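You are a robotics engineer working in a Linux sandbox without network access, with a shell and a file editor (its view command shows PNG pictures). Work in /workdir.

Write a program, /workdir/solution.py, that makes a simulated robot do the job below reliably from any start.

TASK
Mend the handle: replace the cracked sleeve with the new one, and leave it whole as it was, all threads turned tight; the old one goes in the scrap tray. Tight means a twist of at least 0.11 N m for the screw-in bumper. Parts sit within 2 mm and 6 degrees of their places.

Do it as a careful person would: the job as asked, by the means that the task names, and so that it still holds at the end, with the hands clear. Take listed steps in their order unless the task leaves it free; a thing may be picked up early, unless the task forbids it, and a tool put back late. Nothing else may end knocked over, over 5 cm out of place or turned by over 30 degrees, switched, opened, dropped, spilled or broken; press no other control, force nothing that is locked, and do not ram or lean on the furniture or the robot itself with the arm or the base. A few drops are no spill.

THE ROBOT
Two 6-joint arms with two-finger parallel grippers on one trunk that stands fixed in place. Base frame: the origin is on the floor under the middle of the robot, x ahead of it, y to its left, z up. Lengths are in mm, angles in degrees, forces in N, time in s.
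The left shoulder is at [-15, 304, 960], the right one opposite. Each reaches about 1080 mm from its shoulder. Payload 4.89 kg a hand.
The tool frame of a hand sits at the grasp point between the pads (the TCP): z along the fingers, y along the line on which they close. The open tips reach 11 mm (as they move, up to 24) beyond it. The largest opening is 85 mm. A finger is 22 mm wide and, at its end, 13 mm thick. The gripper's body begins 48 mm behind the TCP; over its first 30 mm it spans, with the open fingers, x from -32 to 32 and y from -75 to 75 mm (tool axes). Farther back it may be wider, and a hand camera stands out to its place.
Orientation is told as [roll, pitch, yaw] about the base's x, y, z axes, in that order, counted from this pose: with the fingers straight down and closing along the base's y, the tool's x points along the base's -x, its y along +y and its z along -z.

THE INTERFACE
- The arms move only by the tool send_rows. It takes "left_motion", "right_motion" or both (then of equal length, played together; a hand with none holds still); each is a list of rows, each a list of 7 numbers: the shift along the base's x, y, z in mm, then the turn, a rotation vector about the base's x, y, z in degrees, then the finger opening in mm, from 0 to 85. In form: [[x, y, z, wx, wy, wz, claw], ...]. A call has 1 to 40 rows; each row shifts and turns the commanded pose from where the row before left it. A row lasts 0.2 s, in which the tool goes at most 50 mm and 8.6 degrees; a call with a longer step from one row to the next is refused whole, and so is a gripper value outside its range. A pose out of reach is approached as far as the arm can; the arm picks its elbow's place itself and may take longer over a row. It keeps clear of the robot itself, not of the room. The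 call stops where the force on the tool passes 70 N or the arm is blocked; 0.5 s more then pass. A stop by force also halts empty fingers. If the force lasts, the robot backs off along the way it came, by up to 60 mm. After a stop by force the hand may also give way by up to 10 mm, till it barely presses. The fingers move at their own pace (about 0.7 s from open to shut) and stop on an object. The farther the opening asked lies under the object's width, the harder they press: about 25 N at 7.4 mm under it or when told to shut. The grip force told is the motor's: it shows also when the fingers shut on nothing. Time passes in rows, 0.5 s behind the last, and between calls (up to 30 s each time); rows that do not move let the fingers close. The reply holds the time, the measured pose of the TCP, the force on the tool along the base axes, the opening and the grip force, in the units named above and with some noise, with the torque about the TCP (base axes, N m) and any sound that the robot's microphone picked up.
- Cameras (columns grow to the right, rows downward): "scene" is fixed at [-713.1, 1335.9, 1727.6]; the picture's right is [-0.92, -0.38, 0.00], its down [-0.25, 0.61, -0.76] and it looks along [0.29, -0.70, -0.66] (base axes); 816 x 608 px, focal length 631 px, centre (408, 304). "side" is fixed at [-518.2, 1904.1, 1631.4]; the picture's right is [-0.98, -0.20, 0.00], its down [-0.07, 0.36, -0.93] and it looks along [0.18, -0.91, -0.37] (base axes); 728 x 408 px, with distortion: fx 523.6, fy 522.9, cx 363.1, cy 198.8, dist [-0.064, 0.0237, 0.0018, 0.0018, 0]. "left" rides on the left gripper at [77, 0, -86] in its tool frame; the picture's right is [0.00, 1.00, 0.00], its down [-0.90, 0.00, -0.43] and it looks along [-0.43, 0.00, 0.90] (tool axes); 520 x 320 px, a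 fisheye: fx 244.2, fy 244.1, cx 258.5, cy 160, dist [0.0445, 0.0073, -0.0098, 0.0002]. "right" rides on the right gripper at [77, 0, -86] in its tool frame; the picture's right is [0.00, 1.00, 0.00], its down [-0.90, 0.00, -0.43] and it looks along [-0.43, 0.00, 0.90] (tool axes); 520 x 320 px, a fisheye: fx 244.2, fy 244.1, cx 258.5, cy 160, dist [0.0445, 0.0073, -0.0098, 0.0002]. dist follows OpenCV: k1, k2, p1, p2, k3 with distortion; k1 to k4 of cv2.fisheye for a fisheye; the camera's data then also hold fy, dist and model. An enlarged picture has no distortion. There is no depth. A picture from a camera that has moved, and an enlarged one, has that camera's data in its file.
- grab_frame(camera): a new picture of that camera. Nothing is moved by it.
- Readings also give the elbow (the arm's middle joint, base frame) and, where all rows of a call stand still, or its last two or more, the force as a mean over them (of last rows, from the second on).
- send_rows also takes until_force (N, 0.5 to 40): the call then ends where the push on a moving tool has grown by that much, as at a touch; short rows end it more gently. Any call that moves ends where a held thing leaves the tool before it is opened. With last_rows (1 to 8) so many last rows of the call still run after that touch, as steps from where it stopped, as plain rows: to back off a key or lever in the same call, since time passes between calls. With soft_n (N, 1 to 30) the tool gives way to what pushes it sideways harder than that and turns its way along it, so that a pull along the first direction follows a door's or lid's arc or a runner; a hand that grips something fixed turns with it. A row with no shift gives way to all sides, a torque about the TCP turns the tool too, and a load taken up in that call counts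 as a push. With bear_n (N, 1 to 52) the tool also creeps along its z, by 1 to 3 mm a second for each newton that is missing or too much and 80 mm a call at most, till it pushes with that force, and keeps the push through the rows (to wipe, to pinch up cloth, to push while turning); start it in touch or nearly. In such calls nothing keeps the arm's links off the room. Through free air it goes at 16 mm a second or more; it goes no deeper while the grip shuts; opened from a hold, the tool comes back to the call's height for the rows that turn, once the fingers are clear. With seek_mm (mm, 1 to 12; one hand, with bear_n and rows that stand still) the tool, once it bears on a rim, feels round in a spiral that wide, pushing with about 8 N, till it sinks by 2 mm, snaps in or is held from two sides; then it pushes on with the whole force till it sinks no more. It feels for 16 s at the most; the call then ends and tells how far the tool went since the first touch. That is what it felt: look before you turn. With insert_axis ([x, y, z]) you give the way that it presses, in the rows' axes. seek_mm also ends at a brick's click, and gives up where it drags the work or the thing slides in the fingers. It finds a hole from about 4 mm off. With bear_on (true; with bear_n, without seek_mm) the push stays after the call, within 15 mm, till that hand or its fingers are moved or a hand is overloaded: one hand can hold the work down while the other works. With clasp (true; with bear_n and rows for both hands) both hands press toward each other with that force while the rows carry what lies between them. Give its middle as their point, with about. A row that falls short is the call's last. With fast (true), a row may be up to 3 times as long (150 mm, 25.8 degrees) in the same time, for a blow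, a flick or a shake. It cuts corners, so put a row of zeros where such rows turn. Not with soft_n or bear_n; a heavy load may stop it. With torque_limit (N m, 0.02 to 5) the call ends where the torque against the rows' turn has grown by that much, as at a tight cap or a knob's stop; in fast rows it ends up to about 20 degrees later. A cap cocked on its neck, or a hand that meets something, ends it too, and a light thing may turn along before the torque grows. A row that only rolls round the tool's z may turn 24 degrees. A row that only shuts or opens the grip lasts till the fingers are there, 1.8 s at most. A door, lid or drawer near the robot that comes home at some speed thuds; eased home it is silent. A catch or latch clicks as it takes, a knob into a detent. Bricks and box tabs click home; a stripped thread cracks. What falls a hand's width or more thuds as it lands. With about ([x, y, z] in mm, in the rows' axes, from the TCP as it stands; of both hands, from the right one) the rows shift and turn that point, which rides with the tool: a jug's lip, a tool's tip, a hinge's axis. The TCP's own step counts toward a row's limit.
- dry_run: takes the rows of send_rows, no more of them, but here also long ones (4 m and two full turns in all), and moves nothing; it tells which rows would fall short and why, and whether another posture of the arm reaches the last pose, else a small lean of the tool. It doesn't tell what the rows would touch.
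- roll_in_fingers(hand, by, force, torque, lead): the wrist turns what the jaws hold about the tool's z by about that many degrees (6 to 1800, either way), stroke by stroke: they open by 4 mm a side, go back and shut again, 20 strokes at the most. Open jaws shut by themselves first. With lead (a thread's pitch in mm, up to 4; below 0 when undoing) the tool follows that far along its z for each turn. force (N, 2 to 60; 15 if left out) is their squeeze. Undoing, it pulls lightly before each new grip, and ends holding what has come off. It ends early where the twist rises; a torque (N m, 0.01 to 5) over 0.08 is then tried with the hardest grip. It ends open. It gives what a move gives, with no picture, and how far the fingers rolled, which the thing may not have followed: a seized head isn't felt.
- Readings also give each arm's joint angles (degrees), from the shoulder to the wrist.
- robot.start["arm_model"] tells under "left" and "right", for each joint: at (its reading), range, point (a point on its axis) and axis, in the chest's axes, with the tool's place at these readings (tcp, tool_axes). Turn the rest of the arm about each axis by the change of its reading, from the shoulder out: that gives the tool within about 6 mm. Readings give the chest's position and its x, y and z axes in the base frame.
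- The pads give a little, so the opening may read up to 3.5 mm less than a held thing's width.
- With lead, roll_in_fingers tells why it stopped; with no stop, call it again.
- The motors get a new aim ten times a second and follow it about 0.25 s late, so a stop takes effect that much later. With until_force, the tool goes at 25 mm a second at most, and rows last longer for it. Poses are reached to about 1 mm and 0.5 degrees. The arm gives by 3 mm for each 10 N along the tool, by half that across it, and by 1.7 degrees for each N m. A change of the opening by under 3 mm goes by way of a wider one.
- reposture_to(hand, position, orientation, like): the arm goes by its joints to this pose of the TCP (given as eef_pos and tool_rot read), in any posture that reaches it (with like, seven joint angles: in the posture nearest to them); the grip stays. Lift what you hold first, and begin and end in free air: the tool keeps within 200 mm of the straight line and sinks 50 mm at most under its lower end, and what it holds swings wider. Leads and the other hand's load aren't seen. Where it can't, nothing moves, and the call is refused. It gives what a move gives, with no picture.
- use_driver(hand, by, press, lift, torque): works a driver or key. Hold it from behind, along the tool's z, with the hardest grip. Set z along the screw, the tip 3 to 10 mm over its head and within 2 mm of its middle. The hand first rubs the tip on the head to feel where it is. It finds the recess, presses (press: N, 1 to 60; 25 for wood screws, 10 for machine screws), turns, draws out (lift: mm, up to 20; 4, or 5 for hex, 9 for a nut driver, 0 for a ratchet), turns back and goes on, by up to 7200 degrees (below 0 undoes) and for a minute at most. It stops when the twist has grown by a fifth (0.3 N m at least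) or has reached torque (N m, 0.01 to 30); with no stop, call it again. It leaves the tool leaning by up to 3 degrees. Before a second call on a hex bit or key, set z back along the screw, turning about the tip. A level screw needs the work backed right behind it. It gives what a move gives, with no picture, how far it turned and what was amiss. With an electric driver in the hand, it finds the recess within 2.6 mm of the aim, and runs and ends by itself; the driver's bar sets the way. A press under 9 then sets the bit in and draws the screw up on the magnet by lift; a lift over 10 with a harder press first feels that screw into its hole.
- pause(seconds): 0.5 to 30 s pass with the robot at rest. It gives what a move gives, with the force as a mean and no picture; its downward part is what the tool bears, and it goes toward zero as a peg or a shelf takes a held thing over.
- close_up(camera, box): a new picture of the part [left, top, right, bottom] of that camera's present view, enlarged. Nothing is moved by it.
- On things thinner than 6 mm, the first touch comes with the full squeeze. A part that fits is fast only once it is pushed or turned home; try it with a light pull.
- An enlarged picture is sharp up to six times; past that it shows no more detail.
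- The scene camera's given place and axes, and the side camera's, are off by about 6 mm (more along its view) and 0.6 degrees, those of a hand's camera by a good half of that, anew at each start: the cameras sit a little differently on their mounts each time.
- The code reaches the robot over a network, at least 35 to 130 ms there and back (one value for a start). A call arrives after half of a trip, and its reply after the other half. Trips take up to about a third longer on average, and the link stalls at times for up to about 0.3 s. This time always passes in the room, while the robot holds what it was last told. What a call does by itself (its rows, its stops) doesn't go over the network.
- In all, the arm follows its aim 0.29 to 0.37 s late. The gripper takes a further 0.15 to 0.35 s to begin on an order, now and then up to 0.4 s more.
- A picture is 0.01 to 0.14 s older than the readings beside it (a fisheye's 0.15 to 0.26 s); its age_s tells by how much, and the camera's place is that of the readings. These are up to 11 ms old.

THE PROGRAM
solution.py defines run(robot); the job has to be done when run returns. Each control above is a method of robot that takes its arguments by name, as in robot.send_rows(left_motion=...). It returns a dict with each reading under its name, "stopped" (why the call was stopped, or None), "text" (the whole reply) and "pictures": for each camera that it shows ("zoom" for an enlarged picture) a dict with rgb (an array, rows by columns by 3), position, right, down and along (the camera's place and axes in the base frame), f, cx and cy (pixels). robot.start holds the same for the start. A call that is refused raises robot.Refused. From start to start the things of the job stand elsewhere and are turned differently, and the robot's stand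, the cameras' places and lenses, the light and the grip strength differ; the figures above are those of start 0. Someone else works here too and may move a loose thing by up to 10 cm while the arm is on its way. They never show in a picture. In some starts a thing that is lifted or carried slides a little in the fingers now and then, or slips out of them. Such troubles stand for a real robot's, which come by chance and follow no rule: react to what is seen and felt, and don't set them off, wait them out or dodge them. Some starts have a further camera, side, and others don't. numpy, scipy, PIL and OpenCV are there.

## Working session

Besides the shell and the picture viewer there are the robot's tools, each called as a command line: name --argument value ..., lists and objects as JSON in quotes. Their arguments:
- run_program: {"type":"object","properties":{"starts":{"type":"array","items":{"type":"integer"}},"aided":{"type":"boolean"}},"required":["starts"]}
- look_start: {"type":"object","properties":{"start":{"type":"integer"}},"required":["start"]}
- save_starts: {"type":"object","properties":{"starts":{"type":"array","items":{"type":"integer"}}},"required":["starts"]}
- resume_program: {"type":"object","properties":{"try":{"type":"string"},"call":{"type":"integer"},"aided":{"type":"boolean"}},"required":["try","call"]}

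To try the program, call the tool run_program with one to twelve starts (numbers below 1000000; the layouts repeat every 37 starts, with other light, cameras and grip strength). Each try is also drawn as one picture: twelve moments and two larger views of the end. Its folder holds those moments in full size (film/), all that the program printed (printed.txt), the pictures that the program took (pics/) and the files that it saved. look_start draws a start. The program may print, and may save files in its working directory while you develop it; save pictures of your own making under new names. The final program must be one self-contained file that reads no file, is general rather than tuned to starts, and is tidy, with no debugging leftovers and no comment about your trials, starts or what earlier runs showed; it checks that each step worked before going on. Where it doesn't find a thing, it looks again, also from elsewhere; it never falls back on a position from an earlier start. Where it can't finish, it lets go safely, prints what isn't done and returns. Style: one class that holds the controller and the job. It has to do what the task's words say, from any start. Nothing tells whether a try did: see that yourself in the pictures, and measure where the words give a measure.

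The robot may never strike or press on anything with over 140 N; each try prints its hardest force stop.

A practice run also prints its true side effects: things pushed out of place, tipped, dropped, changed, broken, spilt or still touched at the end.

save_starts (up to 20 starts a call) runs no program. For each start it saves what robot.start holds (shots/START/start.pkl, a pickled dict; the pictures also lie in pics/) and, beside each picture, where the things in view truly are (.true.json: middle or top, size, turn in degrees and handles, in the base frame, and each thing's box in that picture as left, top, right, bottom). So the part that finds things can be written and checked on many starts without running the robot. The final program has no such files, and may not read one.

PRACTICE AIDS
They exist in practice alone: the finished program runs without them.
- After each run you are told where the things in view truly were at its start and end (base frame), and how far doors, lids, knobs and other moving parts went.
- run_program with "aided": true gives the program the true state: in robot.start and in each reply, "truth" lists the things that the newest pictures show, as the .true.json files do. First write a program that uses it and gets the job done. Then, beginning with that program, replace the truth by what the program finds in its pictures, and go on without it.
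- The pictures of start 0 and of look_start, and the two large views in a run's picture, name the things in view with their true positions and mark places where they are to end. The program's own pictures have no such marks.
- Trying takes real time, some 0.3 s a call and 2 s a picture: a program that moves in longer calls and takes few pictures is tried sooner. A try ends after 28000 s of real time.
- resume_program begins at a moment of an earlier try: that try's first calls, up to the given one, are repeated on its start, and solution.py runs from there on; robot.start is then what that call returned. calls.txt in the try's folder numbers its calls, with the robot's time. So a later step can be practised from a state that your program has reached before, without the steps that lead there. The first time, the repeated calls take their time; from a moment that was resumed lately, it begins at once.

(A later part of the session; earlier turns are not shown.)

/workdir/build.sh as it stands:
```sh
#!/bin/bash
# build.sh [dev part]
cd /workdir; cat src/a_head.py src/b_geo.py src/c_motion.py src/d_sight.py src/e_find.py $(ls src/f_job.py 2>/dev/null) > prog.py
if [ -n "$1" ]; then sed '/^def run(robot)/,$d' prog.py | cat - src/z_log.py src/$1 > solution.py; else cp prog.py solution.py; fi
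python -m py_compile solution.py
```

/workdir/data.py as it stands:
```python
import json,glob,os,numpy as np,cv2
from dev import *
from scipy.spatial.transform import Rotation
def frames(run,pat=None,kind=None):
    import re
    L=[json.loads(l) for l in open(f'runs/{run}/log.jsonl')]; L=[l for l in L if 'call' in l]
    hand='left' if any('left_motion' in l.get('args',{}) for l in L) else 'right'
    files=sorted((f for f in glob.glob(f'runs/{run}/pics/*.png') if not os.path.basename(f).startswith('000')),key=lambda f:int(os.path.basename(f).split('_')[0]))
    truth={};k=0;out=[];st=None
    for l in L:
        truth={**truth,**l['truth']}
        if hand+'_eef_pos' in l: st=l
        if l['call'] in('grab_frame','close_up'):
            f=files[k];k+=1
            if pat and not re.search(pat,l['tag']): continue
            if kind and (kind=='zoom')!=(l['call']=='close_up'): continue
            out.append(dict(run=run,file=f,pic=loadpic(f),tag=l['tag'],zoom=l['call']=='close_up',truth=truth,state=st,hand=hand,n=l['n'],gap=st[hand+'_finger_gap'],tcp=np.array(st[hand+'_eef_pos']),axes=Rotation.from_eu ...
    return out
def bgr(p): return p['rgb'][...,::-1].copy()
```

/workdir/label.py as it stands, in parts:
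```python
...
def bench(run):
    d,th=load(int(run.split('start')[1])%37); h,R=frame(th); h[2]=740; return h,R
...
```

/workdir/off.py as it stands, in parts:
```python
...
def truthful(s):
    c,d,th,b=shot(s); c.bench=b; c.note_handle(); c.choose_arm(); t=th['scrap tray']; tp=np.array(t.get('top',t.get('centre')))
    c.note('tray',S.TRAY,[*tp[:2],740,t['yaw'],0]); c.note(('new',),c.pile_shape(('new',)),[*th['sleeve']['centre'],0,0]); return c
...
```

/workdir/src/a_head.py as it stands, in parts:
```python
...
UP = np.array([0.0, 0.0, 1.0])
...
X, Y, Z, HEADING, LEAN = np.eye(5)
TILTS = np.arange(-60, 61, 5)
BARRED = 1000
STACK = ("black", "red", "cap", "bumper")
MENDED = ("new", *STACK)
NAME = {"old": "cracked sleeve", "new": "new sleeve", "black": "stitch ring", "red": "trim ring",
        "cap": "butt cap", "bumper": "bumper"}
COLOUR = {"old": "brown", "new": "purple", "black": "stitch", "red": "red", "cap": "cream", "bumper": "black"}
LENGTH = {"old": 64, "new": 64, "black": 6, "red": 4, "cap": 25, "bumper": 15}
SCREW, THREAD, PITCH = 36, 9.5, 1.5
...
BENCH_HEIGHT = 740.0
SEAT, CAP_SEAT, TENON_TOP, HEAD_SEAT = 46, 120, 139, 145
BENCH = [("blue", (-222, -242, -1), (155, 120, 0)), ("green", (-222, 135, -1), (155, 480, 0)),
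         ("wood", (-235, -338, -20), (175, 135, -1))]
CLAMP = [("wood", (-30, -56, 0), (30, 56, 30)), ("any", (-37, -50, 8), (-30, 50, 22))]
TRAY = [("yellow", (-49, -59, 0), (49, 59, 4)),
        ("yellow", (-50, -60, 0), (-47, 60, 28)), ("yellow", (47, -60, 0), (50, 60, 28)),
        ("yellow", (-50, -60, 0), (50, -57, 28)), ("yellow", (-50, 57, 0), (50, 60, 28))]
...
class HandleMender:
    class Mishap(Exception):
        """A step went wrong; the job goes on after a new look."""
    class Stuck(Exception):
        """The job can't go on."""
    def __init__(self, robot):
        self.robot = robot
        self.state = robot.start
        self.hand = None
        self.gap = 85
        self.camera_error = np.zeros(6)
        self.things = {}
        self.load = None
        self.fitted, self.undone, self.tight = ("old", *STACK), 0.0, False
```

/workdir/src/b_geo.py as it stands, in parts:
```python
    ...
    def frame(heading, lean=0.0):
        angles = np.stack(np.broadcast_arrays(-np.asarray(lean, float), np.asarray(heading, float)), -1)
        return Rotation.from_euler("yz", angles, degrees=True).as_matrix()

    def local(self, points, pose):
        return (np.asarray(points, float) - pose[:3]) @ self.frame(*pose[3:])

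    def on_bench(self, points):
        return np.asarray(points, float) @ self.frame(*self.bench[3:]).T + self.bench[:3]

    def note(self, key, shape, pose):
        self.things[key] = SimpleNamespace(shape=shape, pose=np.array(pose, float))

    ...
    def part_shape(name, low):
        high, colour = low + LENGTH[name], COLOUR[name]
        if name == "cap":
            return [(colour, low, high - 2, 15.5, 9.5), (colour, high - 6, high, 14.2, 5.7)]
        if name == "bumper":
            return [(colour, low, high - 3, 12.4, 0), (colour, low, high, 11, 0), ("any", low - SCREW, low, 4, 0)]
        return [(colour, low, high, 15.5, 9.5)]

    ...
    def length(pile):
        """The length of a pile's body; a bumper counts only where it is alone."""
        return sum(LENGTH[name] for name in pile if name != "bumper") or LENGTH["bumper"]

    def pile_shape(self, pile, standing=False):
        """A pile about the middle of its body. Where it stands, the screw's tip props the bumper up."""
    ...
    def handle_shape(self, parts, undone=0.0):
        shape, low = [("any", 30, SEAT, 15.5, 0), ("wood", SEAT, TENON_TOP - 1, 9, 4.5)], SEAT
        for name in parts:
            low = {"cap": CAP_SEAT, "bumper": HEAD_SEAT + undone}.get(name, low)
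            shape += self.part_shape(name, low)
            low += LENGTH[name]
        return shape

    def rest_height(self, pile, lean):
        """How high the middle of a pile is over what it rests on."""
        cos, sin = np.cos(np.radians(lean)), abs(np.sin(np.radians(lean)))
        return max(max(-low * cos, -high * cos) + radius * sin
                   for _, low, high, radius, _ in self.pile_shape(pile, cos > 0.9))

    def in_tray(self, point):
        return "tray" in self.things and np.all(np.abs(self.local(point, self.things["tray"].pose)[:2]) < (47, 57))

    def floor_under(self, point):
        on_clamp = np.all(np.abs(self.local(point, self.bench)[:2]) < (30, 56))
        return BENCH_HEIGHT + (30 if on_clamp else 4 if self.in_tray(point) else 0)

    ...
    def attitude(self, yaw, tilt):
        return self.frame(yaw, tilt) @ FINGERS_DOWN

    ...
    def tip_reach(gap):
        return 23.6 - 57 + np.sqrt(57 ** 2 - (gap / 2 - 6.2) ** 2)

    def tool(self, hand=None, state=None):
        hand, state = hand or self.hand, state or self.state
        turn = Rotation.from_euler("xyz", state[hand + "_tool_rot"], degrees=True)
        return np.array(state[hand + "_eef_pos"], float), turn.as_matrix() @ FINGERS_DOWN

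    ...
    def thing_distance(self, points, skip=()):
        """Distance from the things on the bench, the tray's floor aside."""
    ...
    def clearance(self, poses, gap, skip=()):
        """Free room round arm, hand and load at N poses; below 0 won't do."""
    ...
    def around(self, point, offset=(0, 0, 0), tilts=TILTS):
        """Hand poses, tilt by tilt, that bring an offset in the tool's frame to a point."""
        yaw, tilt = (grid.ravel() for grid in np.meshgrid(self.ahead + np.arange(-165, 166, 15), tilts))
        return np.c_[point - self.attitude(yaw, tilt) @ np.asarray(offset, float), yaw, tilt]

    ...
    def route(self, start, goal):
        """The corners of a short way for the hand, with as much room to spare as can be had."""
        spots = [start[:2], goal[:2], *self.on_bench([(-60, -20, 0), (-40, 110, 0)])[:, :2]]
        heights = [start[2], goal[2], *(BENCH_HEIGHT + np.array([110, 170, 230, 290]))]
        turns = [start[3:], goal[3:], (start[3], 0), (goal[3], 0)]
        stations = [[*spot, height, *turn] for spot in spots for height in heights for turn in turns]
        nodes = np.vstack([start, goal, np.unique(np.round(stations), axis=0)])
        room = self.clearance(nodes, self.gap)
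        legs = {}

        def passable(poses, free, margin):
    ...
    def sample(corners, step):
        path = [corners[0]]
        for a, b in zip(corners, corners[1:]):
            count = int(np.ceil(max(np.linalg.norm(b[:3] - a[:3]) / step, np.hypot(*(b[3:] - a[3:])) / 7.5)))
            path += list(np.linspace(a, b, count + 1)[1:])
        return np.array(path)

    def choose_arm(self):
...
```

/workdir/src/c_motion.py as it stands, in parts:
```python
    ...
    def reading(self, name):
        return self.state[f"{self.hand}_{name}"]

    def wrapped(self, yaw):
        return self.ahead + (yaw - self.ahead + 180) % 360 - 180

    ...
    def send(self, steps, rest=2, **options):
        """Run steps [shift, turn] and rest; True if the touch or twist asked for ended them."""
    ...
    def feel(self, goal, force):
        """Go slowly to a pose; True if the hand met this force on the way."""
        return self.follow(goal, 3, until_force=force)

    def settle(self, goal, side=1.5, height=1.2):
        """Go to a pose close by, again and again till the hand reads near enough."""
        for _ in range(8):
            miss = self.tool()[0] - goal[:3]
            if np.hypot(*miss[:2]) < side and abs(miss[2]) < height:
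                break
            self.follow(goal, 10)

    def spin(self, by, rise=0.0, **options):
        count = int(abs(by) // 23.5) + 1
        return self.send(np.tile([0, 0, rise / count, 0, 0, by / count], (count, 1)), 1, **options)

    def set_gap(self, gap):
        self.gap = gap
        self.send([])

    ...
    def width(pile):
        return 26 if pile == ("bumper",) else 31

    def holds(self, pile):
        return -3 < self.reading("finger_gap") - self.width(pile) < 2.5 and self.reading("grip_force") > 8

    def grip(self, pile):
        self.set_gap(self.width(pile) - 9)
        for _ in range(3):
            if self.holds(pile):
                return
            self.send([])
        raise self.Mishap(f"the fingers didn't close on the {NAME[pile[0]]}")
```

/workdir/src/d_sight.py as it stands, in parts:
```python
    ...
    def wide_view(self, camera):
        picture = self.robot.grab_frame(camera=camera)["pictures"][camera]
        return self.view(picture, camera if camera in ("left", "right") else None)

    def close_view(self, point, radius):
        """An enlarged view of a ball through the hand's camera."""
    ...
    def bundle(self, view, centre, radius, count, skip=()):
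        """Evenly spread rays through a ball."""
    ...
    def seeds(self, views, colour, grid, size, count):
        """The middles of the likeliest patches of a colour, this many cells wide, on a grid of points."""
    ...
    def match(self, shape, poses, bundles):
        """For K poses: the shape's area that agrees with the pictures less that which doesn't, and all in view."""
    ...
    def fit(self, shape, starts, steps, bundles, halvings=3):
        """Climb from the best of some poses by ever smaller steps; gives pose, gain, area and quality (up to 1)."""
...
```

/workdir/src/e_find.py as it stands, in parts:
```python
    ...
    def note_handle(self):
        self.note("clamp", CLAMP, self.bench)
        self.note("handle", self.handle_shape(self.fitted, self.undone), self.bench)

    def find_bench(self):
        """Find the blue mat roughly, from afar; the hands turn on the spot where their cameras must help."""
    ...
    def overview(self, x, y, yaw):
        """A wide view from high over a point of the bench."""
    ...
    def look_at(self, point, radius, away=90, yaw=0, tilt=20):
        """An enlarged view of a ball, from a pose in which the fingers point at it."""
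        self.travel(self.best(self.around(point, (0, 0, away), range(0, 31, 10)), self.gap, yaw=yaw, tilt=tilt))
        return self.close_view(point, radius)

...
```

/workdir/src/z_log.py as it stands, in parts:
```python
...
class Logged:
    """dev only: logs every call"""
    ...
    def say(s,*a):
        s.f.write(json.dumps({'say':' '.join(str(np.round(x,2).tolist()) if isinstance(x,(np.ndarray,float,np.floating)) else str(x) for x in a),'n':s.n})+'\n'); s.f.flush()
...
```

View /workdir/v/a.png

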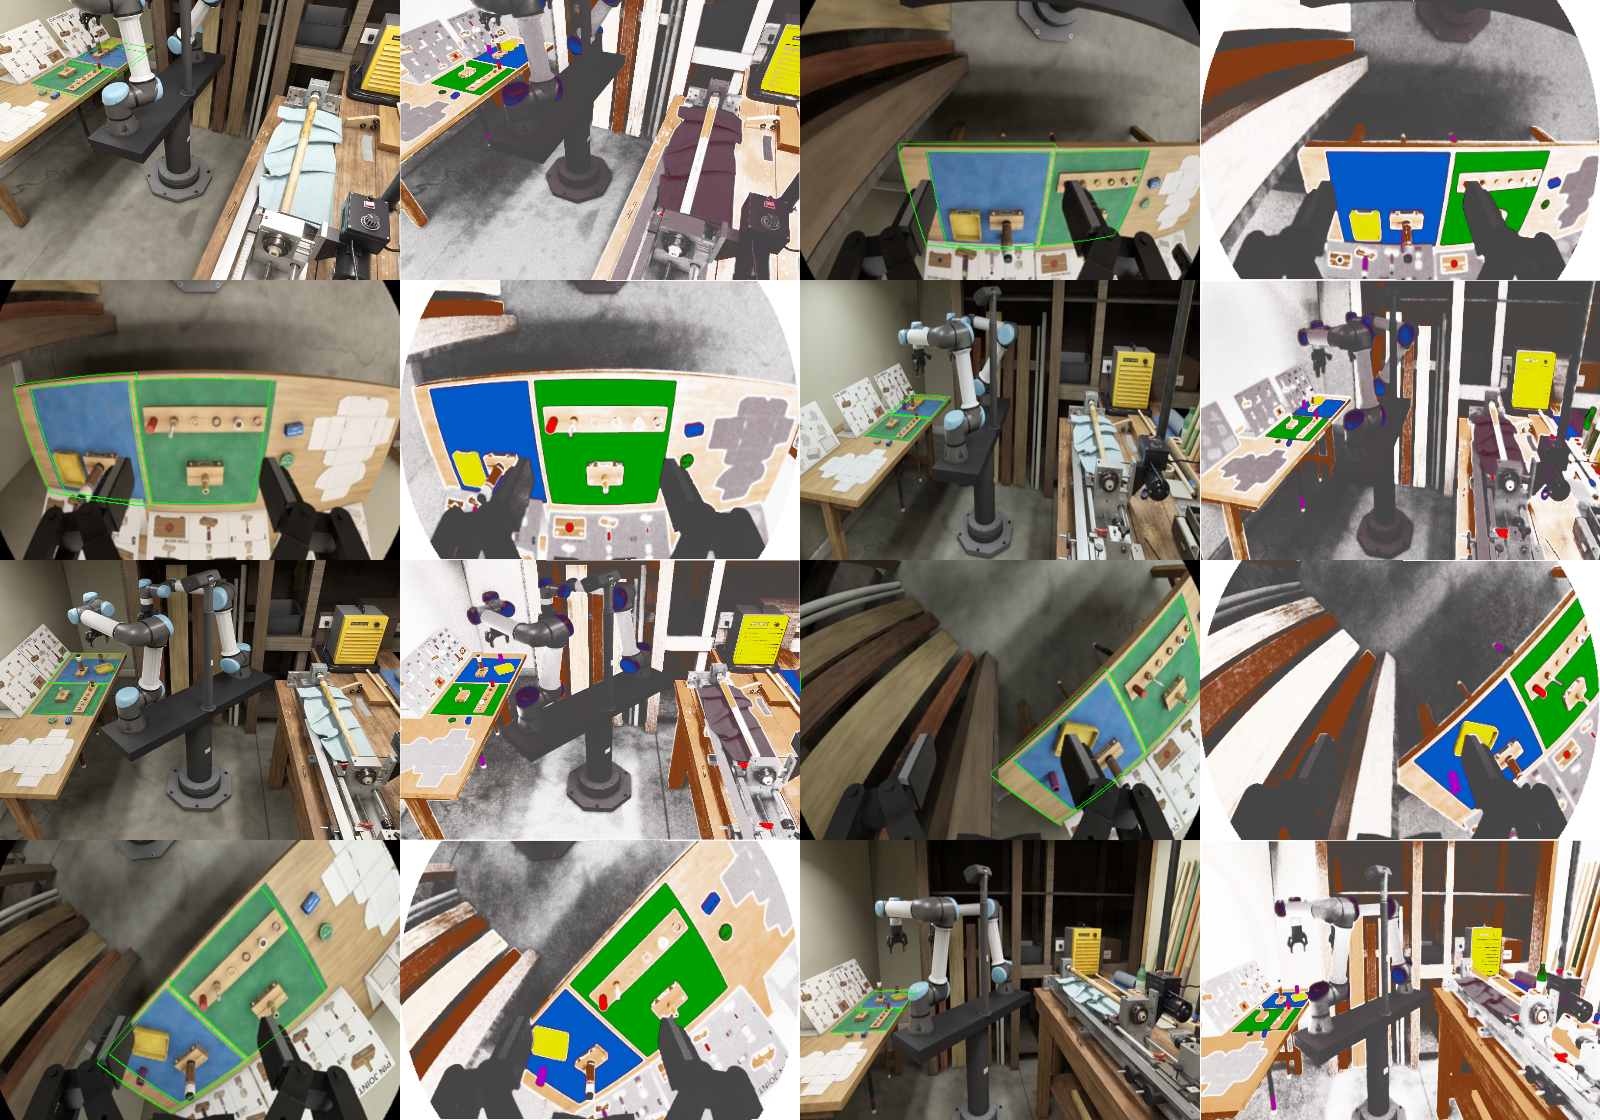

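```bash
cd /workdir && python - <<'EOF'
s=open('src/a_head.py').read()
s=s.replace('''         ("wood", (-235, -338, -20), (175, 135, -1))]''','''         ("wood", (-235, -338, -20), (175, 135, -1)), ("any", (-162, 158, 0), (-98, 482, 20))]''')
s=s.replace('''        self.load = None
''','''        self.load = None
        self.bench = None
        self.measured = False
''')
open('src/a_head.py','w').write(s)
EOF
cat >> src/e_find.py <<'EOF'
        self.measured = True

    def piles(self):
        return [key for key in self.things if isinstance(key, tuple)]

    def pile_with(self, name):
        return next((pile for pile in self.piles() if name in pile), None)

    def unseen(self):
        """The parts whose place isn't known, those that would lie on top first."""
        return [name for name in ("new", "old", "cap", "bumper", "red", "black")
                if name not in self.fitted and not self.pile_with(name)]

    def inspect_handle(self):
        """See which parts are on the handle, and how far the bumper stands off its seat."""
        self.set_gap(85) if self.gap < 85 else None
        middle = self.bench[:3] + 112 * UP
        bundles = [self.bundle(self.look_at(middle, 68, 80), middle, 66, 16000, skip=["handle"])]
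        free = [name for name in LENGTH if not self.pile_with(name)]
        choices = [parts for count in range(6) for parts in itertools.combinations(free, count)
                   if parts[:2] != ("old", "new")]

        def gain(parts, undone, pose=self.bench):
            return self.match(self.handle_shape(parts, undone), pose, bundles)[0][0]

        parts, undone = max(((parts, undone) for parts in choices for undone in (0, 5, 10, 20, 30)
                             if "bumper" in parts or not undone), key=lambda choice: gain(*choice))
        found = self.fit(self.handle_shape(parts, undone), self.bench, [0.5 * X, 0.5 * Y], bundles, 1)
        if "bumper" in parts:
            undone = max(undone + np.arange(-5, 5.1, 0.25), key=lambda lift: gain(parts, lift, found.pose))
        self.robot.say('inspect',parts,undone,found.quality,(found.pose-self.bench)[:2])
        self.fitted, self.undone = parts, undone
        self.note_handle()

    def fit_tray(self, views, near, headings):
        bundles = [self.bundle(view, near[:3], 125, 4000, skip=["tray"]) for view in views]
        starts = [[*near[:2], BENCH_HEIGHT, heading, 0] for heading in headings]
        return self.fit(TRAY, starts, [8 * X, 8 * Y, 8 * HEADING], bundles)

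    def fit_resting(self, piles, near, bundles):
        """The pile, and the way it stands or lies near a point, that suits the pictures best."""
        fits = []
        for pile in piles:
            lopsided = "cap" in pile or "bumper" in pile
            leans = [0] * (pile != ("bumper",)) + [90, 180][:1 + lopsided] * (len(pile) == 1 or pile[0] == "cap")
            for lean in leans:
                shape, lying = self.pile_shape(pile, lean == 0), lean == 90
                spots = [near[:3] + (x, y, 0) for x in (-10, 0, 10) for y in (-10, 0, 10)]
                starts = [[*spot[:2], self.floor_under(spot) + self.rest_height(pile, lean), heading, lean]
                          for spot in spots for heading in range(0, 180 * (1 + lopsided) if lying else 1, 30)]
                found = self.fit(shape, starts, [4 * X, 4 * Y, 12 * HEADING][:2 + lying], bundles)
                found.pile, found.shape = pile, shape
                fits.append(found)
        return max(fits, key=lambda found: found.gain)

    def examine(self, name, near):
        """Look closely at what may be a part, and note it with all that is piled with it."""
        unseen = self.unseen()
        piles = [STACK[first:last] for first in range(4) for last in range(first + 1, 5)] + [("old",), ("new",)]
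        piles = [pile for pile in piles if name in pile and set(pile) <= set(unseen)]
        self.note("candidate", near.shape, near.pose)
        try:
            view = self.look_at(near.pose[:3], 60)
        finally:
            del self.things["candidate"]
        found = self.fit_resting(piles, near.pose, [self.bundle(view, near.pose[:3], 58, 6000)])
        self.robot.say('examine',name,found.pile,self.local(found.pose[:3],self.bench),found.pose[3:],found.quality,found.area)
        if found.quality > 0.3 and found.area > 200:
            self.note(found.pile, found.shape, found.pose)

    def take_stock(self):
        """Check that tray and loose parts are where they were, and look for those that aren't."""
        views = []
        grid = self.on_bench(self.grid(np.arange(-235, 175, 4), np.arange(-335, 260, 4), 12))
        for x, y, yaw in ((-90, -60, 0), (40, -120, 60), (-60, 60, -90), (-120, -160, 150), (60, 60, -150)):
            views.append(self.overview(x, y, yaw))
            for key, thing in list(self.things.items()):
                if key not in ("clamp", "handle"):
                    bundles = [self.bundle(view, thing.pose[:3], 90, 4000, skip=[key]) for view in views]
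                    found = self.fit(thing.shape, thing.pose, [2 * X, 2 * Y], bundles, 1)
                    self.robot.say('verify',key,found.quality,found.area,(found.pose-thing.pose)[:2])
                    if found.area > 300 and found.quality < 0 or np.linalg.norm(found.pose - thing.pose) > 10:
                        del self.things[key]
            if "tray" not in self.things:
                for seed in self.seeds(views, "yellow", grid, 25, 1):
                    found = self.fit_tray(views, seed, range(0, 180, 15))
                    self.robot.say('tray',self.local(found.pose[:3],self.bench),found.pose[3],found.quality,found.area)
                    if found.quality > 0.5 and found.area > 5000:
                        self.note("tray", TRAY, found.pose)
            for name in self.unseen():
                guesses = [self.fit_resting([(name,)], seed, [self.bundle(view, seed, 60, 1500) for view in views])
                           for seed in self.seeds(views, COLOUR[name], grid, 7, 3) if name in self.unseen()]
                for guess in sorted(guesses, key=lambda found: -found.gain):
                    self.robot.say('guess',name,self.local(guess.pose[:3],self.bench),guess.pose[3:],guess.quality,guess.area)
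                    if guess.quality > 0.1 and name in self.unseen():
                        self.examine(name, guess)
            if "tray" in self.things and not self.unseen():
                return
        raise self.Mishap("I can't find the " + ([NAME[name] for name in self.unseen()] + ["scrap tray"])[0])
EOF
cat > src/f_job.py <<'EOF'

    # ---- handling
    def grasps(self, pile, pose, floor):
        """Hand poses that would hold a pile with the finger tips just over its floor; and its lean as seen by each."""
        lying, ringed = pose[4] == 90, not {"black", "red"}.isdisjoint(pile)
        point = pose[:3] + (20 * UP if self.length(pile) > 60 and not lying else 0)
        poses = self.around(point, tilts=[0] if ringed and not lying else TILTS)
        if lying:
            poses[:, 3] = self.wrapped(pose[3] + 180 * (np.arange(len(poses)) % 2))
            poses = np.unique(poses, axis=0)
        yaw, tilt = np.radians(poses[:, 3:].T)
        lift = np.maximum(floor + 1.5 + self.tip_reach(31) * np.cos(tilt) + 11 * np.abs(np.sin(tilt)) - point[2], 0)
        back = 0.6 * np.tan(tilt)
        poses[:, :3] += lift[:, None] * np.c_[-back * np.cos(yaw), -back * np.sin(yaw), np.ones(len(poses))]
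        return poses, pose[4] * (np.sign(np.cos(yaw - np.radians(pose[3]))) if lying else np.ones(len(poses)))

    def plan_grasp(self, pile, pose, floor, target, leans, skip):
        """A grasp from which a pile can be put at a target with one of these leans: pose, lean in hand, new lean."""
        poses, seen = self.grasps(pile, pose, floor)
        gap = self.width(pile) + 16
        landing = self.costs(self.around(target), gap, [pile, "handle"] if self.on_axis(target) else [pile], (0, 60))
        turns = (np.subtract.outer(leans, seen) + 180) % 360 - 180
        costs = self.costs(poses, gap, skip, (0, 30, 60))
        costs = costs + np.interp(poses[:, 4] + turns, TILTS, landing.reshape(len(TILTS), -1).min(1), BARRED, BARRED)
        turn, grasp = np.unravel_index(np.argmin(costs), costs.shape)
        if costs[turn, grasp] >= BARRED:
            return None
        return poses[grasp], seen[grasp] - poses[grasp, 4], seen[grasp] + turns[turn, grasp]

    def on_axis(self, point):
        return np.linalg.norm(point[:2] - self.bench[:2]) < 8

    def lift(self, pile, pose, grasp, lean, clear):
        """Go down on a pile, grip it and raise it by the height that frees it."""
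        self.set_gap(self.width(pile) + 16)
        if self.feel(grasp + 3 * Z, 8):
            raise self.Mishap(f"the fingers met something on their way to the {NAME[pile[0]]}")
        self.settle(grasp, 1.5, 0.9)
        self.grip(pile)
        tcp, axes = self.tool()
        self.things.pop(pile, None)
        self.load = SimpleNamespace(pile=pile, offset=(pose[:3] - tcp) @ axes * (1, 0, 1), lean=lean)
        self.tight = False
        if self.feel(grasp + 12 * Z, 15):
            raise self.Mishap(f"the {NAME[pile[0]]} won't lift")
        self.follow(grasp + clear * Z, 12)
        self.check_load()

    def check_load(self):
        """Make sure that the load is held, and see if it has slid in the fingers or lost a ring."""
        load = self.load
        if not self.holds(load.pile):
            raise self.Mishap(f"the {NAME[load.pile[0]]} slipped out of the fingers")
        (tcp, axes), (yaw, tilt) = self.tool(), self.pose()[3:]
        pose = np.r_[tcp + axes @ load.offset, yaw, tilt + load.lean]
        bundles = [self.bundle(self.close_view(pose[:3] - 5 * UP, 50), pose[:3] - 5 * UP, 48, 8000)]
        rings = len({"black", "red"} & set(load.pile[:-1]))
        fits = {load.pile[lost:]: self.fit(self.pile_shape(load.pile[lost:]), pose - np.outer(range(-6, 30, 3), Z),
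                                           [1.5 * Z], bundles) for lost in range(rings + 1)}
        pile = max(fits, key=lambda pile: fits[pile].gain)
        found = fits[pile]
        forward = np.r_[self.frame(yaw)[:, 0], 0, 0]
        loose = self.fit(self.pile_shape(pile), found.pose, [2 * forward, 2 * Z, 4 * LEAN], bundles)
        self.robot.say('load',pile,[round(f.gain) for f in fits.values()],found.quality,(found.pose-pose)[2],'loose',loose.gain,(loose.pose-pose)@forward,(loose.pose-pose)[[2,4]])
        if loose.gain > found.gain + 0.15 * found.area:
            found = loose
        load.pile, load.offset, load.lean = pile, (found.pose[:3] - tcp) @ axes, found.pose[4] - tilt

    def pick_up(self, pile, target, leans):
        """Pick up a loose pile so that it can be put at a target; gives its lean there, None if that can't be."""
        for _ in range(3):
            pose = self.things[pile].pose
            floor = pose[2] - self.rest_height(pile, pose[4])
            plan = self.plan_grasp(pile, pose, floor, target, leans, [pile])
            if plan is None:
                return None
            grasp, lean, new_lean = plan
            over = grasp + 55 * Z
            if np.linalg.norm(self.pose() - over) > 12:
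                self.set_gap(65)
                self.travel(over)
            bundles = [self.bundle(self.close_view(pose[:3], 52), pose[:3], 50, 10000, [pile])]
            found = self.fit(self.things[pile].shape, pose, [2 * X, 2 * Y, 4 * HEADING][:2 + (pose[4] == 90)], bundles)
            self.robot.say('hover',pile,found.quality,found.area,(found.pose-pose)[[0,1,3]],grasp[3:])
            if found.quality < 0.3:
                break
            self.things[pile].pose, shift = found.pose, found.pose - pose
            if np.linalg.norm(shift) < 8:
                self.lift(pile, found.pose, grasp + shift, lean, 45)
                return new_lean
        del self.things[pile]
        raise self.Mishap(f"the {NAME[pile[0]]} isn't where it was")

    def pull_off(self, pile, target):
        """Take the top pile off the handle, so that it can be stood at a target."""
        foot = self.seat(self.fitted[:-len(pile)], pile)
        pose = np.r_[self.bench[:3] + (foot + self.length(pile) / 2) * UP, 0, 0]
        plan = self.plan_grasp(pile, pose, BENCH_HEIGHT + foot, target, [0], ["handle"])
        if plan is None:
            raise self.Stuck(f"there is no way to take the {NAME[pile[0]]} off")
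        grasp, lean, _ = plan
        over = np.r_[grasp[:2], BENCH_HEIGHT + TENON_TOP + (58 + self.undone if "bumper" in pile else 36), grasp[3:]]
        if self.on_axis(self.aim) and abs(self.pose()[4] - grasp[4]) < 2:
            self.spin(grasp[3] - self.pose()[3])
        else:
            self.travel(over)
        self.fitted = self.fitted[:-len(pile)]
        self.note_handle()
        self.lift(pile, pose, grasp, lean, self.entry(pile) - foot + 18)

    @staticmethod
    def seat(under, pile):
        """The height over the bench at which a pile rests on these parts of the handle."""
        return {"cap": CAP_SEAT, "bumper": HEAD_SEAT + THREAD}.get(pile[0], SEAT + sum(LENGTH[name] for name in under))

    @staticmethod
    def entry(pile):
        """The height of a pile's foot at which it begins to go onto the handle."""
        return HEAD_SEAT + SCREW if pile == ("bumper",) else TENON_TOP

    def bring(self, middle, lean, rise, skip=()):
        """Carry the load to a height over where its middle is to be; gives the hand's pose down there."""
        poses = self.around(middle, self.load.offset, [lean - self.load.lean])
        pose = self.best(poses, self.gap + 25, skip, (10, rise), yaw=self.pose()[3] - self.ahead)
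        self.travel(pose + rise * Z)
        self.check_load()
        pose[4] = lean - self.load.lean
        pose[:3] = middle - self.attitude(*pose[3:]) @ self.load.offset
        return pose

    def release(self, rise):
        self.set_gap(self.width(self.load.pile) + 16)
        self.load = None
        self.follow(self.pose() + rise * Z, 15)

    def set_down(self, spot, lean):
        """Put the load down at a spot, with this lean."""
        middle = np.r_[spot[:2], self.floor_under(spot) + self.rest_height(self.load.pile, lean)]
        pose = self.bring(middle, lean, 40)
        if self.in_tray(spot):
            tray = self.things["tray"].pose
            found = self.fit_tray([self.wide_view(self.hand)], tray, [tray[3]])
            self.robot.say('tray check',found.quality,found.area,(found.pose-tray)[[0,1,3]])
            if np.linalg.norm(found.pose[:2] - tray[:2]) > 15 or found.quality < 0:
                del self.things["tray"]
                raise self.Mishap("the tray isn't where it was")
        self.follow(pose + 25 * Z)
        self.feel(pose - 12 * Z, 3)
        if self.tool()[0][2] > pose[2] + 14:
            self.note(f"obstacle {len(self.things)}", self.part_shape("new", 0), [*spot[:2], BENCH_HEIGHT, 0, 0])
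            raise self.Mishap("something is in the way")
        pile = self.load.pile
        self.release(60)
        heading, lean = (pose[3] + 180 * (lean < 0), 90) if abs(lean) == 90 else (0, 0)
        self.note(pile, self.pile_shape(pile, lean == 0), [*middle, heading, lean])

    def free_spot(self, tilt=0):
        """A spot on the mat, away from other things, where a hand with this tilt has room."""
        spots = self.on_bench(self.grid(np.arange(-160, 121, 20), np.arange(-180, 81, 20), 25)).reshape(-1, 3)
        costs = 0.15 * np.linalg.norm(spots - self.bench[:3], axis=1) - np.minimum(self.thing_distance(spots), 75)
        best = np.argsort(costs)[:40]
        room = [self.costs(self.around(spots[k] + 10 * UP, tilts=[tilt]), 50, rises=(0, 60)).min() for k in best]
        return spots[best[np.argmin(costs[best] + room)]]

    def put_on(self, pile):
        """Slip the load onto the handle, feeling for the way where it doesn't go on at once."""
        seat = self.seat(self.fitted, pile)
        middle, depth = self.bench[:3] + (seat + self.length(pile) / 2) * UP, self.entry(pile) - seat
        for _ in range(3):
            pose = self.bring(middle, 0, depth + 22, ["handle"])
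            if self.load.pile != pile:
                raise self.Mishap(f"the {NAME[pile[0]]} fell off on the way")
            self.settle(pose + (depth + 6) * Z, 1)
            self.feel(pose - 4 * Z, 6)
            if self.tool()[0][2] > pose[2] + depth - 8:
                self.send([], 5, bear_n=10, seek_mm=4, insert_axis=[0, 0, -1])
                self.feel(np.r_[self.aim[:2], pose[2] - 4, pose[3:]], 8)
            if self.tool()[0][2] < pose[2] + depth - 8:
                return self.release(depth / 2 + 35)
            self.follow(self.pose() + 22 * Z, 10)
        raise self.Mishap(f"the {NAME[pile[0]]} won't go onto the handle")

    def empty_hand(self):
        """After a mishap: set down what the fingers still hold, open them and draw the hand up."""
        if self.load:
            self.send([])
            foot = self.tool()[0][2] - BENCH_HEIGHT - self.load.offset[2] - self.length(self.load.pile) / 2
            on_handle = self.on_axis(self.aim) and foot < self.entry(self.load.pile) - 4
            if self.holds(self.load.pile) and not on_handle:
                self.follow(self.pose() + 20 * Z, 10)
                self.set_down(self.free_spot(), 90 * round((self.pose()[4] + self.load.lean) / 90))
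            elif self.reading("finger_gap") > self.gap + 2:
                self.feel(np.r_[self.aim[:2], BENCH_HEIGHT + 24, self.pose()[3:]], 3)
            self.load = None
        if self.gap < 47:
            self.set_gap(47)
        if self.thing_distance(self.aim[None])[0] < 32 or self.aim[2] < BENCH_HEIGHT + 70:
            self.follow(np.r_[self.aim[:2], max(self.aim[2] + 40, BENCH_HEIGHT + (205 if self.on_axis(self.aim) else 110)), self.pose()[3:]], 15)

    # ---- the bumper's thread
    def reach_bumper(self, yaw):
        grasp = np.r_[self.bench[:3] + (HEAD_SEAT + LENGTH["bumper"] + max(self.undone, 0) + 11) * UP, self.ahead + yaw, 0]
        self.travel(grasp + 22 * Z)
        self.set_gap(40)
        if self.feel(grasp, 8):
            raise self.Mishap("the fingers met something on their way to the bumper")
        self.settle(grasp)

    def unscrew(self):
        """Turn the bumper out, stroke by stroke, till a light pull finds it free."""
        self.reach_bumper(-150)
        self.tight = False
        for _ in range(12):
            self.grip(("bumper",))
            rise = min(PITCH * 300 / 360, max(THREAD - self.undone, 0))
            self.spin(300, rise)
            self.undone += rise
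            pose = self.pose()
            free = self.undone > THREAD - 1 and not self.feel(pose + 8 * Z, 8)
            self.follow(pose)
            self.set_gap(36)
            if free:
                return
            self.spin(-300)
        raise self.Stuck("the bumper won't come out")

    def screw_in(self):
        """Run the bumper in by long strokes, then tighten it to a set twist."""
        self.reach_bumper(150)
        while self.undone > 2:
            self.grip(("bumper",))
            seated = self.spin(-300, -PITCH * 300 / 360, torque_limit=0.08)
            self.undone = 0 if seated else self.undone - PITCH * 300 / 360
            self.set_gap(36)
            self.spin(self.ahead + (150 if self.undone > 2 else 0) - self.pose()[3])
        for _ in range(3):
            self.state = self.robot.roll_in_fingers(hand=self.hand, by=900, force=20, torque=0.25, lead=PITCH)
            self.aim, self.aim_axes = self.tool()
            self.tight = "rose to the torque" in (self.state["stopped"] or "")
            if self.tight:
                break
        self.set_gap(47)
        self.follow(self.pose() + 35 * Z, 15)
        if not self.tight:
            raise self.Mishap("the bumper didn't come tight")

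    # ---- the job
    def turn_up(self, pile):
        """Bring a pile that lies or stands on its head a quarter turn nearer to upright, or to where that can be done."""
        spot = self.free_spot(45)
        upended = self.things[pile].pose[4] == 180
        lean = self.pick_up(pile, spot, [90, -90] if upended else [0] if pile[0] == "cap" else [0, 180])
        if lean is None:
            lean = self.pick_up(pile, spot, [180] if upended else [90, -90])
        if lean is None:
            raise self.Stuck(f"the {NAME[pile[0]]} lies out of reach")
        self.set_down(spot, lean)

    def fit_next(self):
        pile = self.pile_with(MENDED[len(self.fitted)])
        lean = self.things[pile].pose[4]
        target = self.bench[:3] + (self.seat(self.fitted, pile) + (52 if pile == ("new",) else 24)) * UP
        if (lean == 0 or pile == ("bumper",)) and self.pick_up(pile, target, [0]) is not None:
            self.put_on(pile)
        else:
            self.turn_up(pile)

    def step(self):
        """Look, and do what is next; True once the job is whole."""
        self.empty_hand()
        if not self.measured:
            self.measure_handle()
        self.inspect_handle()
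        self.take_stock()
        right = next(count for count in range(5, -1, -1) if self.fitted[:count] == MENDED[:count])
        wrong = self.fitted[right:]
        if wrong == ("old",):
            tray = self.things["tray"].pose[:3]
            self.pull_off(wrong, tray + 56 * UP)
            self.set_down(tray, 0)
        elif wrong:
            spot = self.free_spot()
            if "bumper" in wrong:
                self.unscrew()
            self.pull_off(tuple(name for name in wrong if name != "old"), spot)
            self.set_down(spot, 0)
        elif not self.in_tray(self.things["old",].pose[:3]):
            tray = self.things["tray"].pose[:3]
            lean = self.pick_up(("old",), tray + 35 * UP, [0, 90, -90])
            if lean is None:
                raise self.Stuck("the cracked sleeve lies out of reach")
            self.set_down(tray, lean)
        elif self.fitted != MENDED:
            self.fit_next()
        elif not self.tight:
            self.screw_in()
        elif self.undone > 2.5:
            self.unscrew()
        else:
            return True
        return False

    def mend(self):
        try:
            self.find_bench()
            self.choose_arm()
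            mishaps = 0
            for _ in range(40):
                try:
                    if self.step():
                        return print("The handle is mended and the cracked sleeve is in the tray.")
                except self.Mishap as mishap:
                    print("Mishap:", mishap)
                    mishaps += 1
                    if mishaps > 9:
                        break
            raise self.Stuck("too much has gone wrong")
        except (self.Stuck, self.robot.Refused) as trouble:
            print("Not done:", trouble)


def run(robot):
    HandleMender(robot).mend()
EOF
cat > src/y_dev.py <<'EOF'

TN={'new':'sleeve','old':'cracked sleeve','black':'black stitch ring','red':'red trim ring','cap':'cream butt cap','bumper':'screw-in bumper'}
class Dev(HandleMender):
    def tr(s,name):
        t=s.robot.truth.get(TN[name]); return None if t is None else np.array(t['centre'],float)
    def true_middle(s,pile):
        if 'cap' in pile: return s.tr('cap')-[0,0,(s.length(pile)-25)/2]
        return s.tr(pile[0])
    def where(s):
        return ' '.join('%s%s/%d'%(n,s.local(s.tr(n),s.bench).round().astype(int).tolist(),s.robot.truth[TN[n]].get('tilt',0)) for n in TN if s.tr(n) is not None)
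    def measure_handle(s):
        h=s.tr('old'); s.robot.tag='measure'; super().measure_handle()
        if h is not None: s.robot.say('ERR handle',s.bench[:2]-h[:2])
    def check_load(s):
        before=s.load.offset.copy(); super().check_load()
        if s.robot.truth:
            tcp,axes=s.tool(); t=(s.true_middle(s.load.pile)-tcp)@axes; s.robot.say('ERR load',s.load.pile[0],'before',before-t,'after',s.load.offset-t,'tilt',s.robot.truth[TN[s.load.pile[0]]].get('tilt'))
    def step(s):
        try: return super().step()
        except s.Mishap as m:
            s.robot.say('MISHAP',s.robot.tag,m,'tcp',s.local(s.tool()[0],s.bench).round(),s.reading('finger_gap'),s.where() if s.robot.truth else ''); raise
def tagged(name):
    def f(s,*a,**k):
        old=s.robot.tag; s.robot.tag=name
        r=getattr(HandleMender,name)(s,*a,**k); s.robot.tag=old; return r
    setattr(Dev,name,f)
for n in('inspect_handle','take_stock','examine','lift','pick_up','pull_off','set_down','put_on','empty_hand','unscrew','screw_in'): tagged(n)
def run(robot):
    Dev(Logged(robot)).mend()
EOF
./build.sh y_dev.py; cat > t10.py <<'EOF'
from off import *
# offline plan test with a fake robot that follows perfectly
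for s in range(37):
    c=truthful(s); t0=time.time(); out=[]; mins=[]
    def follow(corners,step=35,**o):
        path=c.sample(np.vstack([c.pose(),corners]),12); mins.append(int(c.clearance(path,c.gap).min())); c.aim=path[-1,:3].copy(); c.aim_axes=c.attitude(*path[-1,3:])
    def travel(g): follow(c.route(c.pose(),g))
    c.travel=travel; c.set_gap=lambda g:setattr(c,'gap',g); c.wide_view=lambda *a:None; c.close_view=lambda *a:None
    try:
        out.append('st%d'%c.clearance(c.pose(),85)[0])
        c.overview(-60,-30,0)
        for away,yaw,tilt in ((70, 0, 30), (110, 90, 0), (110, -90, 0), (62, -150, 0)): c.look_at(c.bench[:3]+125*S.UP,62,away,yaw,tilt); out.append('%d/%d'%(c.pose()[3]-c.ahead,c.pose()[4]))
        c.look_at(c.bench[:3]+112*S.UP,62,80)
        for x,y,yaw in ((-90, -60, 0), (40, -120, 60), (-60, 60, -90), (-120, -160, 150), (60, 60, -150)): c.overview(x,y,yaw)
        c.look_at(c.things['new',].pose[:3],60); out.append('ex%d/%d'%(c.pose()[3]-c.ahead,c.pose()[4]))
        sp=c.free_spot(); out.append(c.local(sp,c.bench)[:2].round())
        P=c.things['new',].pose; g,l,nl=c.plan_grasp(('new',),P,740,c.bench[:3]+98*S.UP,[0],[('new',)]); c.gap=65; travel(g+55*S.Z); out.append('g%d/%d'%(g[3]-c.ahead,g[4]))
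        g,l,nl=c.plan_grasp(('old',),np.r_[c.bench[:3]+78*S.UP,0,0],786,c.things['tray'].pose[:3]+56*S.UP,[0],['handle']); out.append('o%d/%d'%(g[3]-c.ahead,g[4]))
    except Exception as e: out.append(repr(e))
    print(s,*out,'min',mins[0],min(mins[1:] or [0]),round(time.time()-t0,1))
EOF
python t10.py
```

```text
0 st58 0/30 89/0 -90/0 -150/0 ex-90/19 [-120.    0.] g-45/0 o0/-25 min 22 12 3.2
1 st131 0/29 90/0 -89/0 -150/0 ex0/20 [-120.    0.] g0/0 o0/10 min 96 24 2.0Traceback (most recent call last):
  File "/workdir/t10.py", line 20, in <module>
    print(s,*out,'min',mins[0],min(mins[1:] or [0]),round(time.time()-t0,1))
                       ~~~~^^^
IndexError: list index out of range
```

```bash
cd /workdir && sed -i "s/'min',mins\[0\]/'min',mins[:1]/" t10.py && python t10.py
```

```text
0 st58 0/30 89/0 -90/0 -150/0 ex-90/19 [-120.    0.] g-45/0 o0/-25 min [22] 12 2.7
1 st131 0/29 90/0 -89/0 -150/0 ex0/20 [-120.    0.] g0/0 o0/10 min [96] 24 1.5
2 st29 Mishap('there is no free way for the arm') min [] 0 3.5
3 st131 0/29 89/0 -90/0 -150/0 ex0/19 [120.  -0.] g0/15 o0/0 min [97] 24 2.5
4 st131 0/29 90/0 -90/0 -150/0 ex75/19 [120.  -0.] g30/0 o0/0 min [97] 15 2.5
5 st131 0/29 90/0 -90/0 -150/0 ex0/20 [120.  -0.] g0/0 o0/0 min [97] 24 2.1
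6 st36 0/29 90/0 -90/0 -150/0 ex-29/19 [-120.   20.] g60/-5 o0/-10 min [26] 13 3.3
7 st131 0/29 89/0 -90/0 -150/0 ex15/20 [-120.    0.] g165/-25 o0/0 min [97] 14 3.8
8 st131 0/29 90/0 -90/0 -150/0 ex0/20 [120.  20.] g0/0 o0/5 min [97] 23 1.9
9 st131 0/29 90/0 -90/0 -150/0 ex0/19 [120.  -0.] g0/0 o0/0 min [97] 24 1.8
10 st131 0/29 89/0 -90/0 -150/0 ex0/20 [-120.    0.] g0/0 o0/0 min [97] 24 1.9
11 st131 0/29 90/0 -90/0 -149/0 ex0/19 [-120.    0.] g0/0 o0/0 min [97] 24 1.8
12 st18 0/29 90/0 -90/0 -150/0 ex0/19 [-120.   40.] g0/0 o0/-15 min [17] 12 2.9
13 st131 0/29 89/0 -90/0 -150/0 ex0/19 [-120.    0.] g0/0 o0/0 min [97] 24 2.0
14 st21 0/29 89/0 -89/0 -150/0 ex-14/19 [120.  20.] g30/-5 o0/5 min [17] 13 3.7
15 st131 0/29 89/0 -90/0 -150/0 ex0/20 [120.  20.] g0/15 o0/0 min [97] 24 2.0
16 st131 0/29 90/0 -90/0 -150/0 ex-14/20 [120.  -0.] g-15/0 o0/10 min [96] 16 2.0
17 st131 0/29 90/0 -90/0 -150/0 ex0/19 [120.  -0.] g0/0 o0/0 min [97] 24 2.1
18 st131 0/29 90/0 -90/0 -150/0 ex0/19 [-120.    0.] g0/0 o0/0 min [97] 17 2.0
19 st131 0/29 89/0 -90/0 -150/0 ex0/19 [120.  -0.] g14/0 o0/0 min [97] 24 1.9
20 st131 0/30 90/0 -90/0 -150/0 ex0/19 [120.  -0.] g0/0 o0/5 min [96] 24 2.2
21 st131 0/29 90/0 -90/0 -150/0 ex0/19 [120.  -0.] g0/0 o0/0 min [97] 24 2.1
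22 st131 0/29 89/0 -90/0 -150/0 ex0/19 [-120.    0.] g0/0 o0/5 min [97] 24 1.9
23 st50 0/29 90/0 -90/0 -150/0 ex0/19 [120.  20.] g0/0 o0/10 min [20] 13 2.5
24 st131 0/30 89/0 -90/0 -150/0 ex-30/19 [120.  -0.] g30/0 o0/0 min [97] 14 1.9
25 st131 0/29 89/0 -90/0 -150/0 ex0/20 [120.  -0.] g-15/5 o0/0 min [96] 16 1.9
26 st131 0/29 90/0 -90/0 -150/0 ex0/19 [120.  -0.] g0/0 o0/0 min [97] 24 1.8
27 st12 Mishap('there is no free way for the arm') min [] 0 3.2
28 st131 0/29 90/0 -90/0 -150/0 ex-60/20 [-120.    0.] g-30/5 o0/10 min [96] 22 1.8
29 st131 0/30 90/0 -90/0 -150/0 ex0/19 [120.  -0.] g0/0 o0/0 min [97] 24 1.9
30 st131 0/29 90/0 -90/0 -150/0 ex0/19 [-120.    0.] g30/0 o0/10 min [96] 24 1.8
31 st36 0/29 89/0 -89/0 -150/0 ex0/20 [-120.    0.] g0/0 o0/-10 min [24] 14 2.4
32 st34 0/29 89/0 -90/0 -150/0 ex-14/19 [120.  20.] g45/-5 o0/0 min [14] 13 4.4
33 st131 0/29 90/0 -90/0 -150/0 ex0/19 [120.  -0.] g0/0 o0/10 min [96] 24 1.9
34 st131 0/29 90/0 -90/0 -150/0 ex-75/19 [120.  40.] g-30/0 o0/0 min [97] 16 2.2
35 st131 0/29 89/0 -90/0 -150/0 ex0/19 [120.  -0.] g0/0 o0/10 min [96] 24 2.5
36 st131 0/29 90/0 -90/0 -150/0 ex0/19 [120.  -0.] g0/0 o0/10 min [97] 24 2.3
```

```bash
cd /workdir && cat > t11.py <<'EOF'
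from off import *
for s in (2,27):
    c=truthful(s); p=c.pose(); print(s,c.local(p[:3],c.bench),p[3:],c.ahead)
    for z in (p[2]-740,270):
      print(' z',z)
      for X in range(0,-501,-50):
        P=c.on_bench([[X,Y,z] for Y in range(200,-151,-50)]); print('%5d'%X,c.clearance(np.c_[P,np.full(len(P),p[3]),np.zeros(len(P))],85).round().astype(int))
EOF
python t11.py
```

```text
2 [-381.2  -81.6  423.9] [-0.1 -0. ] -2.4068801977169905
 z 423.9000000000001
    0 [-36  26  75  55  38  18  -6 -33]
  -50 [ 87  97  82  65  42  10 -22 -51]
 -100 [ 89 107  92  63  28  -5 -37 -69]
 -150 [ 52  80  94  60  25 -10 -46 -76]
 -200 [ 22  56  91  59  22 -19 -57 -85]
 -250 [ -8  32  69  58  20 -17 -53 -86]
 -300 [-28   8  43  59  21 -15 -45 -56]
 -350 [-46 -26  11  57  29   8  -3 -19]
 -400 [-56 -42   1  49  58  50  31 -19]
 -450 [-40 -26   8  55  97  72  34 -12]
 -500 [ -6  21  42  77 100  83  59  33]
 z 270
    0 [ 54  76  75  56  39  19  -6 -33]
  -50 [ 97  97  82  64  43  10 -21 -49]
 -100 [ 88 107  91  64  29  -5 -38 -70]
 -150 [ 47  72  94  60  24 -10 -46 -77]
 -200 [ 13  41  71  59  22 -19 -57 -85]
 -250 [-15  18  53  58  20 -17 -53 -86]
 -300 [-28   7  46  59  21 -15 -45 -56]
 -350 [-42  -5  39  60  29   8  -3 -19]
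 -400 [-63 -19  29  74  58  50  31 -19]
 -450 [-42 -11  34  83  97  72  34 -12]
 -500 [ -4  22  55  89 100  83  59  33]
27 [-339.  -105.6  371.6] [ 0.  -0.1] -5.876892647893042
 z 371.5999999999999
    0 [ 31  70 104  90  72  44  16 -11]
  -50 [ 22  59  95  90  56  25  -5 -30]
 -100 [ -8  27  63  78  47  12 -21 -51]
 -150 [-40  -3  40  75  40   4 -31 -66]
 -200 [-39  -8  37  71  33  -4 -39 -74]
 -250 [ -7  22  56  71  35   1 -32 -65]
 -300 [ 16  57  90  72  38   9 -18 -39]
 -350 [ 54  85 108  78  56  39  25 -18]
 -400 [ 97 121 117 101  91  82  32 -18]
 -450 [ 87 101 131 131 131  83  34 -12]
 -500 [ 57  75 124 131 131 100  59  33]
 z 270
    0 [ 36  70 104  88  71  45  17 -10]
  -50 [  0  43  89  91  58  26  -4 -29]
 -100 [-16  29  67  79  46  13 -20 -49]
 -150 [-37   9  51  75  40   4 -32 -67]
 -200 [-39   5  50  71  33  -4 -39 -74]
 -250 [ -3  27  62  71  35   1 -32 -65]
 -300 [ 39  64  91  72  38   9 -18 -39]
 -350 [ 67 106 108  78  56  39  25 -18]
 -400 [103 125 117 101  91  82  32 -18]
 -450 [ 93 103 131 131 131  83  34 -12]
 -500 [ 62  75 123 131 131 100  59  33]
```

```bash
cd /workdir && sed -i 's/self.on_bench(\[(-60, -20, 0), (-40, 110, 0)\])/self.on_bench([(-340, 30, 0), (-90, 25, 0), (-20, 100, 0)])/' src/b_geo.py && ./build.sh y_dev.py && sed -i 's/for s in range(37)/for s in (0,2,6,7,12,14,23,27,31,32)/' t10.py && python t10.py
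```

```text
0 st58 0/30 89/0 -90/0 -150/0 ex-90/19 [-120.    0.] g-45/0 o0/-25 min [15] 12 2.7
2 st29 0/29 90/0 -89/0 -150/0 ex-45/19 [-120.   60.] g0/0 o0/-10 min [20] 11 2.2
6 st36 0/29 90/0 -90/0 -150/0 ex-29/19 [-120.   20.] g60/-5 o0/-10 min [19] 13 2.6
7 st131 0/29 89/0 -90/0 -150/0 ex15/20 [-120.    0.] g165/-25 o0/0 min [97] 14 2.5
12 st18 0/29 90/0 -90/0 -150/0 ex0/19 [-120.   40.] g0/0 o0/-15 min [16] 12 1.9
14 st21 0/29 89/0 -89/0 -150/0 ex-14/19 [120.  20.] g30/-5 o0/5 min [21] 13 2.5
23 st50 0/29 90/0 -90/0 -150/0 ex0/19 [120.  20.] g0/0 o0/10 min [31] 13 2.1
27 st12 0/29 90/0 -90/0 -150/0 ex-75/20 [120.  20.] g45/-25 o0/0 min [12] 13 2.5
31 st36 0/29 89/0 -89/0 -150/0 ex0/20 [-120.    0.] g0/0 o0/-10 min [17] 14 2.3
32 st34 0/29 89/0 -90/0 -150/0 ex-14/19 [120.  20.] g45/-5 o0/0 min [33] 13 3.0
```

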